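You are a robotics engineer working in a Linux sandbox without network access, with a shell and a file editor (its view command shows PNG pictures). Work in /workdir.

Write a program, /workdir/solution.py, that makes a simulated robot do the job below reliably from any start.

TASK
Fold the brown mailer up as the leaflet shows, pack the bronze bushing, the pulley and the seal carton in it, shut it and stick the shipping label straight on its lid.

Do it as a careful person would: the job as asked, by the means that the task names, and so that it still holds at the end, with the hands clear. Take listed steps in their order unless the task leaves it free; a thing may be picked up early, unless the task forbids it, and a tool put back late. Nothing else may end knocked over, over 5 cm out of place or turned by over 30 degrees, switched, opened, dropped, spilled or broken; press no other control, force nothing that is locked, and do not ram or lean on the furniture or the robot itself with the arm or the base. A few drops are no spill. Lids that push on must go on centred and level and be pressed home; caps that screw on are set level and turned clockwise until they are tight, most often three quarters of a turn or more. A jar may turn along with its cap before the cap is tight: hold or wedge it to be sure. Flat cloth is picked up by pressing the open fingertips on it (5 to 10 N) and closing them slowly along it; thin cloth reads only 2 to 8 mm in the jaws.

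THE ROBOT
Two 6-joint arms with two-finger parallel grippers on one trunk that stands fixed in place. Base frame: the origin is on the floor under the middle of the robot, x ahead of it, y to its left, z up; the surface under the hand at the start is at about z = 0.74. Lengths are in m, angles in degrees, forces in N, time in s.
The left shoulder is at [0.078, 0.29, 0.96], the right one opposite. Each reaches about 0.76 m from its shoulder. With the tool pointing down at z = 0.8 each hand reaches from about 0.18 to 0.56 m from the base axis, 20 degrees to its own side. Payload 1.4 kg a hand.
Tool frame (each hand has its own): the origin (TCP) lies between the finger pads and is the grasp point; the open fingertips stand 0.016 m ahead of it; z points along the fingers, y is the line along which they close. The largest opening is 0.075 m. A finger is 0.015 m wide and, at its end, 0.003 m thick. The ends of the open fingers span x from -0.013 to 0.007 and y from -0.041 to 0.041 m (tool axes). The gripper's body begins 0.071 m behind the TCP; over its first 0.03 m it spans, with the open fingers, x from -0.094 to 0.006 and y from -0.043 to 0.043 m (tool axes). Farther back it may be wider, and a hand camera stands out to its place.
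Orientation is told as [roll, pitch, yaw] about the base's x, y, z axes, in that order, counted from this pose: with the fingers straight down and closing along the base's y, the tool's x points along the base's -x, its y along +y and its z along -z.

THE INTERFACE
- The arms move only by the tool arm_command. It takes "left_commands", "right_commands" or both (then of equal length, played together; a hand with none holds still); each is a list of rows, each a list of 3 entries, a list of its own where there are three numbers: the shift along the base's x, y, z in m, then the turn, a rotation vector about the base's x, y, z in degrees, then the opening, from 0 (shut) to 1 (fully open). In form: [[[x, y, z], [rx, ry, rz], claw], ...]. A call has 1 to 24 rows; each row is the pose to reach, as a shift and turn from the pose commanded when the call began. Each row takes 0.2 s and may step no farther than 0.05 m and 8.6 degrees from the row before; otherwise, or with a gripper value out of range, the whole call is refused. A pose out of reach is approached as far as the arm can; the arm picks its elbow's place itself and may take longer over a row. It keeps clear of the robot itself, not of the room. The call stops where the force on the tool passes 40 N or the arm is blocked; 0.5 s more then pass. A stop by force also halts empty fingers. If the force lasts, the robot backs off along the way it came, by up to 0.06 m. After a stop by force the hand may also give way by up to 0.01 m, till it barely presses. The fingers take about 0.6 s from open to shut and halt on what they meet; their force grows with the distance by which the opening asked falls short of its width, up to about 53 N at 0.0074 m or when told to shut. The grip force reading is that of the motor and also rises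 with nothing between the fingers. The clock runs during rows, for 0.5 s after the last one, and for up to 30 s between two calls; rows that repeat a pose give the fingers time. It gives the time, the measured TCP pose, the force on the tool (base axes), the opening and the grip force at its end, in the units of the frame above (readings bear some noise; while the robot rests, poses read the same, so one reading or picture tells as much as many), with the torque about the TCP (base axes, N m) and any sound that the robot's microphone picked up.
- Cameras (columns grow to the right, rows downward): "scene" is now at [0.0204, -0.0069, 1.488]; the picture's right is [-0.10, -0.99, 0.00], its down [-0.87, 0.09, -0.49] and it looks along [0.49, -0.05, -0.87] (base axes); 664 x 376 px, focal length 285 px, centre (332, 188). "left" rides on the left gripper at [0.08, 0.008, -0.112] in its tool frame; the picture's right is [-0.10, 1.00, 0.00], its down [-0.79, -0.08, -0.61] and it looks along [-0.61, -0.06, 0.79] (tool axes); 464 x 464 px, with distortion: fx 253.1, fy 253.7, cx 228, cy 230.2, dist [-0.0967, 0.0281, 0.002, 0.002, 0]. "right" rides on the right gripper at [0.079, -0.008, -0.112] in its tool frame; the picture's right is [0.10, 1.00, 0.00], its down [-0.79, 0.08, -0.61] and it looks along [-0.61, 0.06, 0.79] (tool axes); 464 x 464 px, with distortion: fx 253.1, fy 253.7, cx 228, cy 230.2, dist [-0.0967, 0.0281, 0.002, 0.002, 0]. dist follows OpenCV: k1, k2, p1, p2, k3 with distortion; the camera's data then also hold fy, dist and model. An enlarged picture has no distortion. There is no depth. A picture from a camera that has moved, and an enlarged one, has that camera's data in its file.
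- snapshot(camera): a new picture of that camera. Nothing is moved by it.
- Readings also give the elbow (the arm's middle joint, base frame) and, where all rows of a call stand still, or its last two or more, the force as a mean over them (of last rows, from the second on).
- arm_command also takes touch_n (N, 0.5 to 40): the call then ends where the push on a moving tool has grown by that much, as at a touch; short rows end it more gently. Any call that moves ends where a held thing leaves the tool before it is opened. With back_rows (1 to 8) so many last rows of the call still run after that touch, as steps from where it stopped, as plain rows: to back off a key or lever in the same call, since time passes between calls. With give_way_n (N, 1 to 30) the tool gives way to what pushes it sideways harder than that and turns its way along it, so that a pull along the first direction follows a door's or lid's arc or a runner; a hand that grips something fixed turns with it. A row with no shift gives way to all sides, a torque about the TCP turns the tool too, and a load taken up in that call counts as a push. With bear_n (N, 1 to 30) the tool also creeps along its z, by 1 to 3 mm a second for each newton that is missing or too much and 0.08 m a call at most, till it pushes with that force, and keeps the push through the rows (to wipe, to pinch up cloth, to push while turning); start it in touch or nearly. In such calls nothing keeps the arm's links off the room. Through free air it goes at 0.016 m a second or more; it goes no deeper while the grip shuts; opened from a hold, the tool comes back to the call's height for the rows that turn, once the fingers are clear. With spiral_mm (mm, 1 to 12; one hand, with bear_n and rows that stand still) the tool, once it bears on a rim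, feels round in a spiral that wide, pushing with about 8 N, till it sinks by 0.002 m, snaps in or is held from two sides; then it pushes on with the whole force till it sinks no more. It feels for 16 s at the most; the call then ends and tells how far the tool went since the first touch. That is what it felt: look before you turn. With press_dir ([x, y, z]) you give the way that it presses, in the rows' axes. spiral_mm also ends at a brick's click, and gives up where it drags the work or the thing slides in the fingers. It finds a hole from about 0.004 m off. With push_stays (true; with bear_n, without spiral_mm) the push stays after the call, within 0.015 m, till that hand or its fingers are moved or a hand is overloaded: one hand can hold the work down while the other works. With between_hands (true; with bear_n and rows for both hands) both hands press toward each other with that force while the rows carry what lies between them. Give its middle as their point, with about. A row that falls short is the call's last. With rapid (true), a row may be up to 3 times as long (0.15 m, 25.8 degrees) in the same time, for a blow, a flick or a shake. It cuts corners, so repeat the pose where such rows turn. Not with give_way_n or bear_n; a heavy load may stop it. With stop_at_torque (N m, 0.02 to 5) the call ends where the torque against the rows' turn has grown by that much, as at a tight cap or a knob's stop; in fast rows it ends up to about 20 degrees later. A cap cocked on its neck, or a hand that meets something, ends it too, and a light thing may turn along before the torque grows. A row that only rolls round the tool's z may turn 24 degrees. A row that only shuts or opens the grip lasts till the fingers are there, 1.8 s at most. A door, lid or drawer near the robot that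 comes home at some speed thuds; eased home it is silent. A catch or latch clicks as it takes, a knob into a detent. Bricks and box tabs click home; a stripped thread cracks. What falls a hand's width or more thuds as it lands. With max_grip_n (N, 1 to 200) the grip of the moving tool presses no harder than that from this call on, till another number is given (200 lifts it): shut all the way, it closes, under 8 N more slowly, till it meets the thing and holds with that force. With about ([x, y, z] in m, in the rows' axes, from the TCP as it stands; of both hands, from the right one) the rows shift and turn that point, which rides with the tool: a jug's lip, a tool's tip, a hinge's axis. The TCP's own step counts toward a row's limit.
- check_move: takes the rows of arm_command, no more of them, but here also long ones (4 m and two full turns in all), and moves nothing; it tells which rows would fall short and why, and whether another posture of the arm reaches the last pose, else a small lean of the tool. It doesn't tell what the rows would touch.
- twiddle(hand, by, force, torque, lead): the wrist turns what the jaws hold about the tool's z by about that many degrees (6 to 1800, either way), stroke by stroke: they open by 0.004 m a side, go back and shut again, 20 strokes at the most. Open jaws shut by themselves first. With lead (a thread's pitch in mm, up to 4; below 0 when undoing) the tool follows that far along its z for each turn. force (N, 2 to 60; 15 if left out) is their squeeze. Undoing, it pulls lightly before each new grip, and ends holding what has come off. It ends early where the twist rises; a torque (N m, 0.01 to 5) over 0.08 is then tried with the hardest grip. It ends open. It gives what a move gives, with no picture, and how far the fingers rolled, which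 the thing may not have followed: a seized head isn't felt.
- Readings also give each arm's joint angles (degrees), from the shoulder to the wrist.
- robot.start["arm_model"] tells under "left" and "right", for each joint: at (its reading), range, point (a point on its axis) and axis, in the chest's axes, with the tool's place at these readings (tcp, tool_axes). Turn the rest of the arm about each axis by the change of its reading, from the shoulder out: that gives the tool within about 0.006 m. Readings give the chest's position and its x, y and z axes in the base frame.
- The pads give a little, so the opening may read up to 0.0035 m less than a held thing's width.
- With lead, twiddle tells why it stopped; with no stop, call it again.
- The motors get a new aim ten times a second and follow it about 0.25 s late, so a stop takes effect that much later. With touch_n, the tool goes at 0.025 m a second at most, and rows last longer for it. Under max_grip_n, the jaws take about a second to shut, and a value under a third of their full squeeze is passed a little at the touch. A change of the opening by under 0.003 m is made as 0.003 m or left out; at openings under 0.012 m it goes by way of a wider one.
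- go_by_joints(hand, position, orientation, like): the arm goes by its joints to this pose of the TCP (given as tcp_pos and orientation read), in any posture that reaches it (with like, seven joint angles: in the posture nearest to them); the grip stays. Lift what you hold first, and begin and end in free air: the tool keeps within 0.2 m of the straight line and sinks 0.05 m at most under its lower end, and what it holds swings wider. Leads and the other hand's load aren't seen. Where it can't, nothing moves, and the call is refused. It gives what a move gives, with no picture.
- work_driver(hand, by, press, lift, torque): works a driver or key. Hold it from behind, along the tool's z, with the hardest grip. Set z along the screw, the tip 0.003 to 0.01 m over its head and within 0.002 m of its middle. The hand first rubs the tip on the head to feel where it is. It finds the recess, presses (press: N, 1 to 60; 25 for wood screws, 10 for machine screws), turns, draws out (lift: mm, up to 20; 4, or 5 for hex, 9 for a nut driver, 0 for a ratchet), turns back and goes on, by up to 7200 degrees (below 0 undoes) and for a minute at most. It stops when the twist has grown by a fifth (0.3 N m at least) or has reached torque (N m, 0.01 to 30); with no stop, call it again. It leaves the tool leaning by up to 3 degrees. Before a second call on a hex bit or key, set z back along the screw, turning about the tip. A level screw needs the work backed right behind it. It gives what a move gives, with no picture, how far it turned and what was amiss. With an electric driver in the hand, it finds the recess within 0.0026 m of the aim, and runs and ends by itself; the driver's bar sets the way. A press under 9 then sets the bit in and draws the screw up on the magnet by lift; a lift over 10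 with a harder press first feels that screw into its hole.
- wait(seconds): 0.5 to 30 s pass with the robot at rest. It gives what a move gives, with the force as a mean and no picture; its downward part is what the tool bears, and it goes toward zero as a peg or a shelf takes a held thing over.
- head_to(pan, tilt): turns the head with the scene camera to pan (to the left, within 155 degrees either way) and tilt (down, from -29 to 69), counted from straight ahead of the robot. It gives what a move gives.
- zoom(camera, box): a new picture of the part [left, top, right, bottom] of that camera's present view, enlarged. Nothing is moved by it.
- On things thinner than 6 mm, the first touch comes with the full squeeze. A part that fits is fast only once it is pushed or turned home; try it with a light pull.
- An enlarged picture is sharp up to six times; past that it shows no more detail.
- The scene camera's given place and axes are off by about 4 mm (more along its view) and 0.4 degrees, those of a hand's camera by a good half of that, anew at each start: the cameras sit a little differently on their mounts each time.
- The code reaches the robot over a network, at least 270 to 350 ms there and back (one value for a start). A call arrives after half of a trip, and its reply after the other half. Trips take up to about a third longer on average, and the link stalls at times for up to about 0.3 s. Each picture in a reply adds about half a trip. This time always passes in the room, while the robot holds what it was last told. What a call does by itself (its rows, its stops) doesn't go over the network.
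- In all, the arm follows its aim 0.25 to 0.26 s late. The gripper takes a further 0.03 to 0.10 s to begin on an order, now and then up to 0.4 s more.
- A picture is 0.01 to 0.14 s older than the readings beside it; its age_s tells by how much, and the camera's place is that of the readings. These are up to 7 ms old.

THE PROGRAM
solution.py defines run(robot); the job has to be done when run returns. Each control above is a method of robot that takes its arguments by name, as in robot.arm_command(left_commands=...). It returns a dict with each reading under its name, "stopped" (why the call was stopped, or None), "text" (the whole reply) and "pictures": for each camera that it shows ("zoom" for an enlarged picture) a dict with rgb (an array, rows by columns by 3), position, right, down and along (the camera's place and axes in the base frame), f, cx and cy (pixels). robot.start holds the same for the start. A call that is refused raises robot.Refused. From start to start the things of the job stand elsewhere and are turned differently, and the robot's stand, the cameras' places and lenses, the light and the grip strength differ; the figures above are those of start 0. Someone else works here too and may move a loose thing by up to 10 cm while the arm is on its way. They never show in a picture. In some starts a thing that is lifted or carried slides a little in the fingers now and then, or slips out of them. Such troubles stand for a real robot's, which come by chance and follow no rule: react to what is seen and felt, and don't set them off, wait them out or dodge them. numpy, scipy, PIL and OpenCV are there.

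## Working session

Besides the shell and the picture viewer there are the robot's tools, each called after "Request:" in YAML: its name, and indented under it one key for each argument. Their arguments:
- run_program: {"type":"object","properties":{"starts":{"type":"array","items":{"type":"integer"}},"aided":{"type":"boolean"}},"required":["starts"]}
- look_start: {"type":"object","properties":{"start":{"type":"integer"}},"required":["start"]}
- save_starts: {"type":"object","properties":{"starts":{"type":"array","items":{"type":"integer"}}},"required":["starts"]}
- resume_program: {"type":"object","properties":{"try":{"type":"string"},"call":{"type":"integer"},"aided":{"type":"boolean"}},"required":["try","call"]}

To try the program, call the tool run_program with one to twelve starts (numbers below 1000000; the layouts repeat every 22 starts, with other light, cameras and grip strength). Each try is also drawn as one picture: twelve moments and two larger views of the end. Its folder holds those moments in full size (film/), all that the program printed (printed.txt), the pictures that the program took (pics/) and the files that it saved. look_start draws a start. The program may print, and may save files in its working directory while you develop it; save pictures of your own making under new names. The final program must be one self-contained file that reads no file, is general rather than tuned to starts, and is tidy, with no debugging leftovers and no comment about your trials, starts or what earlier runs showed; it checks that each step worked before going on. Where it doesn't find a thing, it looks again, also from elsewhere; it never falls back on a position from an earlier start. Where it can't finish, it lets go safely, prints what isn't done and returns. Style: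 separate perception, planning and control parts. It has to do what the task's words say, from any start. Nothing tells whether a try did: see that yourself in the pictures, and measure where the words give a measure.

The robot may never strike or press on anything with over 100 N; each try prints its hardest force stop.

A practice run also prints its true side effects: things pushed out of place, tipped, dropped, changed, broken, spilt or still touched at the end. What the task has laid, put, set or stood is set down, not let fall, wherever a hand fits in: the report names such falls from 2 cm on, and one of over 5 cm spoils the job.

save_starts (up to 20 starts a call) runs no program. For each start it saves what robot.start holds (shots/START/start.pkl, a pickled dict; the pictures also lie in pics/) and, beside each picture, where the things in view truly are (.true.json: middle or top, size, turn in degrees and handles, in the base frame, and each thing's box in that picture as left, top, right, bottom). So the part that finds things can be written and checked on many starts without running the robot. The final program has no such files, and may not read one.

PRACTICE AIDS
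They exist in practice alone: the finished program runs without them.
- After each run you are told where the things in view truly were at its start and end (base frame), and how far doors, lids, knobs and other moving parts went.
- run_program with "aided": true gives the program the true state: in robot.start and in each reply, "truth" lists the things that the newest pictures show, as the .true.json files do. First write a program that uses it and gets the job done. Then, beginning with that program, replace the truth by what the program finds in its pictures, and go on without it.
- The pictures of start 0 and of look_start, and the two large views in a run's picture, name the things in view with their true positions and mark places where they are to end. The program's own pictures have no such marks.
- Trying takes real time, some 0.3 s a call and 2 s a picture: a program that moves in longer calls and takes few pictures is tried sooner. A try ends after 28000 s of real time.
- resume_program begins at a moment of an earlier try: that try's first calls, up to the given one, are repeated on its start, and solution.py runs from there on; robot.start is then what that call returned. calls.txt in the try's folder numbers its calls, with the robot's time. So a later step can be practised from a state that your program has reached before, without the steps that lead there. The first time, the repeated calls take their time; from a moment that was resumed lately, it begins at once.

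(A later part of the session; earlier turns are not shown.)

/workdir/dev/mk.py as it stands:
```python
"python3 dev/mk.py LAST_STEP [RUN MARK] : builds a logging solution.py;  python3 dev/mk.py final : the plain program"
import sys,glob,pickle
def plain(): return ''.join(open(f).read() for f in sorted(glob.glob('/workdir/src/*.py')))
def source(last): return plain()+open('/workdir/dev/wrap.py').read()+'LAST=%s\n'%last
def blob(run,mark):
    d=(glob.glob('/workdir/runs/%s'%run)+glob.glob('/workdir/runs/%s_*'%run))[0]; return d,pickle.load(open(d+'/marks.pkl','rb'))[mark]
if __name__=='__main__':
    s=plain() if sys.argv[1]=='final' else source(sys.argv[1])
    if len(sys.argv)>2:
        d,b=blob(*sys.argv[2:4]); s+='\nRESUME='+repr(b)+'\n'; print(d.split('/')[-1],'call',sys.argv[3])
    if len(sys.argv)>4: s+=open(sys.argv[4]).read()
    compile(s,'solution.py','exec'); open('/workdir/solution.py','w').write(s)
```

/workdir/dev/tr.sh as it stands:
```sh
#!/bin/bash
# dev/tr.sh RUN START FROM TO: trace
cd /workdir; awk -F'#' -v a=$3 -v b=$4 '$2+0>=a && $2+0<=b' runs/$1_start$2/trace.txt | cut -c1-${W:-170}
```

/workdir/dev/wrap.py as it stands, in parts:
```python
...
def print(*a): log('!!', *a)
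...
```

View /workdir/runs/106_start8/film.png

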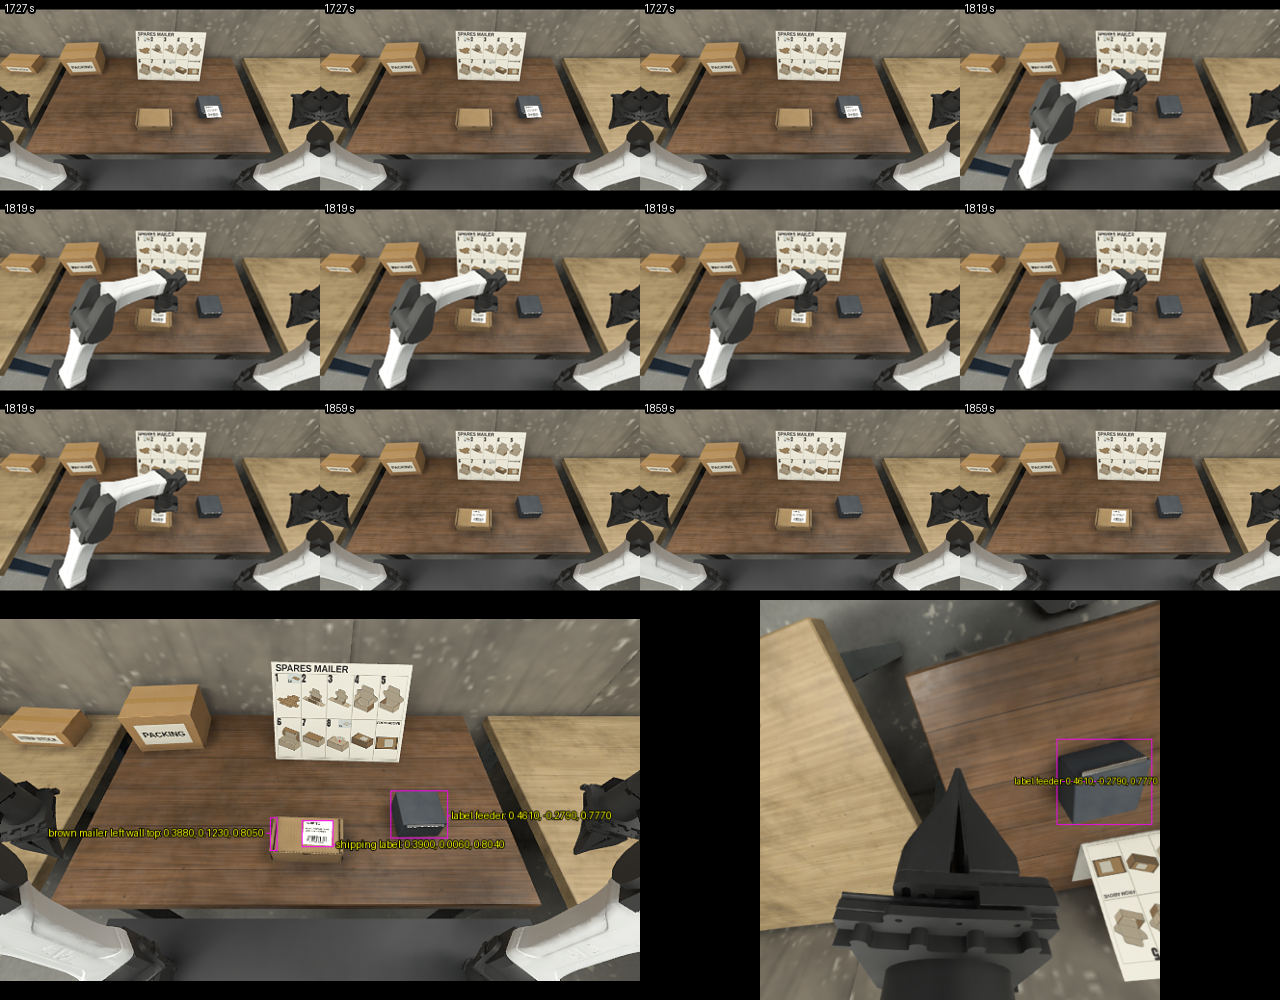

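```bash
cd /workdir; ls runs/106_start8/pics | tail -4; grep -l . runs/*/pics/*zoom.json 2>/dev/null | head -3; ls pics | head -20; ls tmp | grep -i leaf; sh dev/tr.sh 106 8 773 792 | cut -c1-120
```

```text
881_zoom.json
881_zoom.png
882_zoom.json
882_zoom.png
runs/004_start0/pics/001_zoom.json
runs/004_start0/pics/002_zoom.json
runs/004_start0/pics/003_zoom.json
#774 r [-11 -11 150] lag[4 1 1] F[-1 -0 1] w0  bw=91 lW=93 rfe=90 rW=91 tf=88
#776 r [-7 -11 122] lag[1 1 2] F[-0 0 2] w0  
#777 r [-8 -11 108] lag[1 1 1] F[-1 1 2] w0  
#778 r [-7 -11 108] lag[0 1 1] F[1 -0 1] w0  
#779 r [-6 -10 109] lag[-1 0 -0] F[1 -1 0] w0  
#780 r [-7 -10 104] lag[-0 0 -3] F[-0 -0 1] w0  
#781 r [-6 -13 89] lag[-1 -2 -2] F[0 -0 1] w0  
#782 r [-6 -17 74] lag[-1 -3 -2] F[1 0 2] w0  
#783 l [1 21 133] lag[-2 2 3] F[-2 -4 -0] w0  
#784 l [0 21 70] lag[-2 2 3] F[1 -0 2] w0  
#785 l [1 23 67] lag[-2 0 -1] F[2 2 12] w0  
#786 r [-6 -16 75] lag[-1 -3 2] F[-3 2 -3] w0  
#787 r [-6 -16 74] lag[-1 -4 2] F[-0 -0 0] w12  
#788 r [22 -51 110] lag[1 1 2] F[-2 -0 -1] w12  
#789 l [2 23 133] lag[-3 -1 3] F[0 1 -2] w0  
#790 l [-467 -138 219] lag[-1 -1 1] F[-2 3 1] w0  
#791 r [533 -115 219] lag[-1 1 1] F[0 -1 -1] w0  
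```

```bash
cd /workdir && python3 - <<'E'
import cv2,numpy as np,glob
a=cv2.imread('runs/106_start8/pics/882_zoom.png')
ims=[a]+[cv2.imread(f) for f in sorted(glob.glob('runs/004_start0/pics/*zoom.png'))[:8]]
print(len(ims),[i.shape for i in ims])
ims=[cv2.resize(i,(500,int(500*i.shape[0]/i.shape[1]))) for i in ims]
H=max(i.shape[0] for i in ims); ims=[np.pad(i,((0,H-i.shape[0]),(0,0),(0,0))) for i in ims]
while len(ims)%3: ims.append(ims[0]*0)
cv2.imwrite('tmp/a.png',np.vstack([np.hstack(ims[k:k+3]) for k in range(0,len(ims),3)]))
E
```

```text
9 [(376, 664, 3), (376, 664, 3), (376, 664, 3), (376, 664, 3), (376, 664, 3), (376, 664, 3), (376, 664, 3), (376, 664, 3), (376, 664, 3)]
```

View /workdir/tmp/a.png

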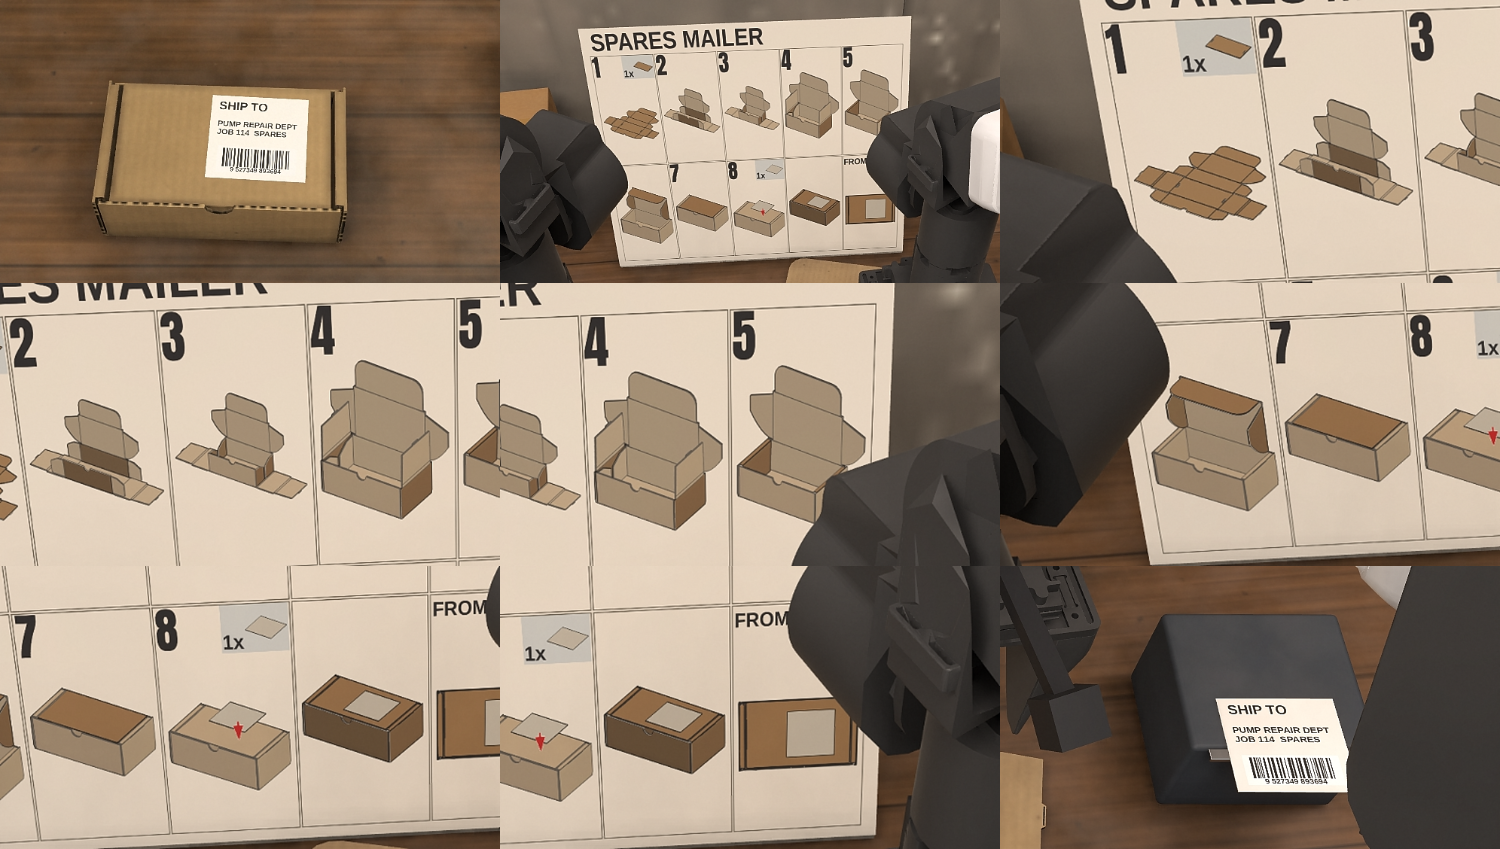

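```bash
cd /workdir && python3 - <<'E'
import cv2,numpy as np,glob
ims=[]
for s in range(22):
    im=cv2.imread('shots/%d/pics/000_scene.png'%s)
    ims.append(im[:150,200:500])
ims=[cv2.resize(i,None,fx=1.25,fy=1.25,interpolation=cv2.INTER_CUBIC) for i in ims]
out=[]
for r in ('105_start8','105_start5','105_start6','105_start16','090_start10','087_start1'):
    fs=sorted(glob.glob('runs/%s/pics/*zoom.png'%r))
    im=cv2.imread(fs[1]); out.append(im[:150,:400])
cv2.imwrite('tmp/a.png',np.vstack([np.hstack(out[:3]),np.hstack(out[3:])]))
E
sed -n '/def fold_walls/,/def fold_ears/p' src/70_steps.py; sh dev/tr.sh 090 6 251 290 | cut -c1-170
```

```text
    def fold_walls(self):
        self.fold("tuck flap", 12, self.bend_up, "tuck flap")
        self.fold("front wall", 10, self.bend_up, "front wall")
        self.fold("back wall", 74, self.raise_back_wall)
        self.fold("front wall", 74, self.raise_front_wall)

    def raise_back_wall(self):
        if self.mailer.angles["back wall"] < 25:
            self.drag_to(stand_for_walls(self.belief))
        spots = [(x, -24) for x in (-20, 0, 20)]
        phases = self.held_stroke("left", back_wall_touches, spots, 20, [{"back wall": 160, "lid": -58}])
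        rest = {"back wall": 92, "lid": -23, "tuck flap": 20, "left back ear": -38, "right back ear": -40}
        self.raise_wall("left", "back wall", phases, rest, self.mailer.way(-0.07, 0, 0.01))

    def raise_front_wall(self):
        spots = itertools.product((-70, -58), (24, 31))
        shapes = [{"front wall": angle} for angle in (75, 100, 130)] + [{"front wall": 158, "left front ear": -75, "right front ear": -75}]
        phases = self.held_stroke("right", front_wall_touches, spots, 22, shapes)
        self.raise_wall("right", "front wall", phases, {"front wall": 96, "left front ear": -42, "right front ear": -42})

    def raise_wall(self, hand, wall, phases, rest, away=None):
        """Swing a wall up and press it far past upright, against its ears, till the crease has set."""
        rig, mailer = self.rig, self.mailer
        entry, lift, swing, crease = phases
        self.hands.enter(hand, entry)
        self.belief.expect(rest)
        if lift:
            rig.move(hand, lift[0], step=8 * MM, hold=2)
            rig.move(hand, *lift[1:], step=9 * MM)
        offset = self.hands.follow(hand, swing)
        for aim, force in zip(crease, (12, 18, 20)):
            toward = unit(aim.push)
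            offset = offset - toward * (offset @ toward)
            rig.move(hand, aim._replace(tip=aim.tip + offset, push=force * toward), step=8 * MM, hold=2)
        for force in (24, 28, 32):
            rig.wait(2)
            if fold_reached(mailer, wall, rig.arms[hand].pose()[0]) > 158:
                break
            rig.move(hand, Aim(push=force * toward), hold=1)
        rig.wait(6)
        self.hands.retrace(hand, swing + crease, away)
        self.hands.let_go(other(hand))

    def fold_ears(self):
#253 l [-108 8 48] lag[0 3 5] F[-0 1 2] w0  
#255 l [-69 25 9] lag[0 0 3] F[-1 1 2] w0  
#256 l [-75 28 -2] lag[6 -2 7] F[-2 1 23] w0  
#259 r [17 -136 53] lag[-1 2 2] F[0 -1 2] w0  
#260 r [13 -131 17] lag[-2 5 5] F[1 -2 1] w0  
#261 r [8 -121 6] lag[1 -1 1] F[2 -4 2] w0  
#262 r [10 -108 6] lag[-2 5 1] F[2 -4 1] w0  
#263 r [11 -103 29] lag[-5 9 6] F[0 -1 -2] w0  fw=38
#264 r [12 -98 35] lag[-6 14 8] F[-1 -4 -2] w0  fw=45
#265 r [12 -73 50] lag[-10 12 5] F[2 -8 2] w0  fw=73
#266 r [7 -57 49] lag[-10 11 6] F[2 -7 2] w0  fw=89
#267 r [7 -39 46] lag[-10 10 8] F[3 -8 3] w0  fw=112
#268 r [5 -24 39] lag[-8 11 9] F[2 -6 3] w0  fw=131
#269 r [4 -18 32] lag[-5 12 11] F[1 -11 7] w0  fw=142 lfe=-14 rfe=-14
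#270 r [4 -12 27] lag[-4 14 8] F[1 -13 17] w0  fw=151 lfe=-40 rfe=-40
#271 r [4 -7 20] lag[-3 15 7] F[1 -13 22] w0  fw=161 lfe=-78 rfe=-78
#274 r [7 -84 40] lag[-2 1 3] F[-2 3 -2] w0 (392,48,-59) fw=96 lfe=-45 rfe=-45
#275 r [6 -107 98] lag[-1 1 0] F[-1 1 0] w0  
#276 l [-107 8 51] lag[0 2 2] F[2 -1 -2] w0 (360,72,-57 tilt 21) 
#278 r [406 -399 220] lag[-1 3 -0] F[1 -0 -1] w0 (359,73,-57 tilt 20) 
#280 l [-452 119 220] lag[-3 -4 -0] F[1 0 -2] w0 (375,122,-60) bw=87
#282 l [-41 -55 88] lag[1 3 2] F[-1 0 0] w40  rfe=-42
#284 l [-41 -53 53] lag[1 1 1] F[-1 -0 2] w40  
#285 l [-40 -52 40] lag[-0 0 -0] F[-1 1 1] w40  
#286 l [-40 -53 40] lag[0 1 0] F[-0 0 4] w3 (375,121,-60) fw=90
#287 l [-38 -52 40] lag[-2 0 0] F[3 1 5] w3 (396,128,-90) 
#288 l [-38 -52 40] lag[-2 0 0] F[2 1 6] w3  
#289 l [-39 -53 38] lag[-1 1 2] F[1 -0 2] w40  
#290 l [-39 -52 99] lag[-1 0 1] F[0 -0 -2] w40  
```

View /workdir/tmp/a.png

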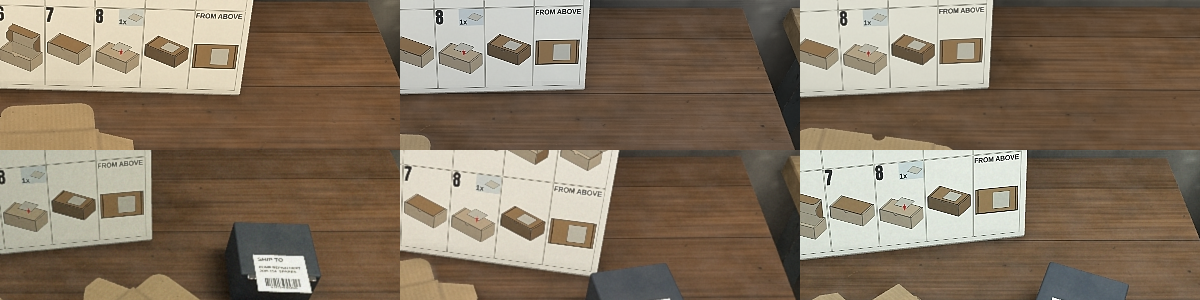

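```bash
cd /workdir && for s in 6 5 10 8; do echo "== $s"; n=$(grep -n "> the front wall" runs/090_start$s/log.txt | sed -n 2p | cut -d: -f1); sed -n "$n,$((n+7))p" runs/090_start$s/log.txt | cut -c1-150; done; grep -n "SLOT\|slot" src/10_base.py src/35_edges.py | head; sed -n 128,165p src/10_base.py
```

```text
== 6
#251 > the front wall
  cost left 41 hold<held_stroke
  #254 glance p67 1s (391,48,-59) d(2,2,-0)  
  #257 glance p68 1s (391,48,-59) d(2,2,-0)  
#281 look p69 5s (375,122,-60) d(2,2,0) bw=87 fw=96 lfe=-45 rfe=-45 
#281 == folding the ears (528 s)
#281 > the left back ear
  #281 > shifting the mailer
== 5
#141 > the front wall
  cost left 21 hold<held_stroke
  #144 glance p39 1s (391,55,-60) d(9,2,-0)  
  #147 glance p40 1s (391,55,-60) d(9,2,-0)  
#174 look p42 7s (361,86,-61) d(9,1,0) bw=86 fw=92 lfe=-33 rfe=-33 tf=26 
#174 == folding the ears (349 s)
#174 > the left back ear
  #174 > shifting the mailer
== 10
#165 > the front wall
  cost left 75 hold<held_stroke
  #168 glance p42 1s (390,52,-57) d(-5,2,-0)  
  #171 glance p43 1s (390,52,-57) d(-6,2,-0)  
#198 look p44 4s (365,72,-60) d(-6,2,-0) bw=92 fw=96 lfe=-45 rfe=-45 
#198 == folding the ears (389 s)
#198 > the left back ear
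  #198 > shifting the mailer
== 8
#183 > the front wall
  cost left 21 hold<held_stroke
  #186 glance p46 1s (392,54,-62) d(1,-2,-0)  
  #189 glance p47 1s (392,54,-62) d(2,-2,-0)  
#216 look p48 3s (394,54,-61) d(2,-2,-0) fw=88 lfe=-45 rfe=-45 
#216 == folding the ears (406 s)
#216 > the left back ear
  #216 > shifting the mailer
src/10_base.py:82:    def __init__(self, parent, pivot, axis, outline, mirror=(1, 1), slots=()):
src/10_base.py:88:        self.slots = [np.array(slot) * scale for slot in slots]
src/10_base.py:109:    slots = [[(s * x, y) for x, y in symmetric([(85, 10.8), (89.7, 10.8)], (1, -1))] for s in (1, -1)]
src/10_base.py:120:        "bottom": Panel(None, (0, 0), along_x, symmetric([(93.2, -51.7), (93.2, 51.7)]), slots=slots),
src/10_base.py:154:        for polygon, sign in [(panel.outline, 1)] + [(slot, -1) for slot in panel.slots]:
        panels[side + " back ear"] = Panel("back wall", (90, 0), along_y, ear, (s, 1))
        panels[side + " outer wall"] = Panel("bottom", (93.2, 0), along_y, outer, (s, 1))
        panels[side + " wall top"] = Panel(side + " outer wall", (156.3, 0), along_y, top, (s, 1))
        panels[side + " inner wall"] = Panel(side + " wall top", (163, 0), along_y, inner, (s, 1))
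        panels[side + " lid wing"] = Panel("lid", (82, 0), along_y, wing, (s, 1))
    return panels


PANELS = make_panels()
NAMES = list(PANELS)
CREASES = NAMES[1:]


def lineage(name):
    """The creases that move a panel."""
    return [] if name == "bottom" else lineage(PANELS[name].parent) + [name]


MOVED_BY = np.array([[crease in lineage(name) for crease in CREASES] for name in NAMES], float)


def sample_cut_edges(step=4 * MM):
    """Points on the cut edges of the flat blank: panel numbers, places, outward normals."""
    samples = []
    for number, (name, panel) in enumerate(PANELS.items()):
        joined = [p for n, p in PANELS.items() if p.parent == name or n == panel.parent]
        for polygon, sign in [(panel.outline, 1)] + [(slot, -1) for slot in panel.slots]:
            normals = sign * outward_normals(polygon)
            for a, b, normal in zip(polygon, np.roll(polygon, -1, 0), normals):
                count = int(np.linalg.norm(b - a) / step)
                for point in a + np.outer((np.arange(count) + 0.5) / max(count, 1), b - a):
                    if sign < 0 or all(p.depth_inside(point + normal * MM) < -0.3 * MM for p in joined):
                        samples.append((number, np.r_[point, CARD / 2], np.r_[normal, 0]))
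    return [np.array(column) for column in zip(*samples)]


EDGE_PANEL, EDGE_POINT, EDGE_NORMAL = sample_cut_edges()
```

```bash
cd /workdir && wc -l src/*.py && python3 dev/mk.py 8
```

```text
   251 src/10_base.py
   171 src/20_arm.py
   180 src/30_belief.py
   199 src/35_edges.py
   138 src/37_shape.py
   118 src/40_things.py
   289 src/50_rig.py
   140 src/55_eyes.py
   190 src/60_plans.py
   235 src/62_strokes.py
   515 src/64_folds.py
   131 src/66_hands.py
   601 src/70_steps.py
  3158 total
```

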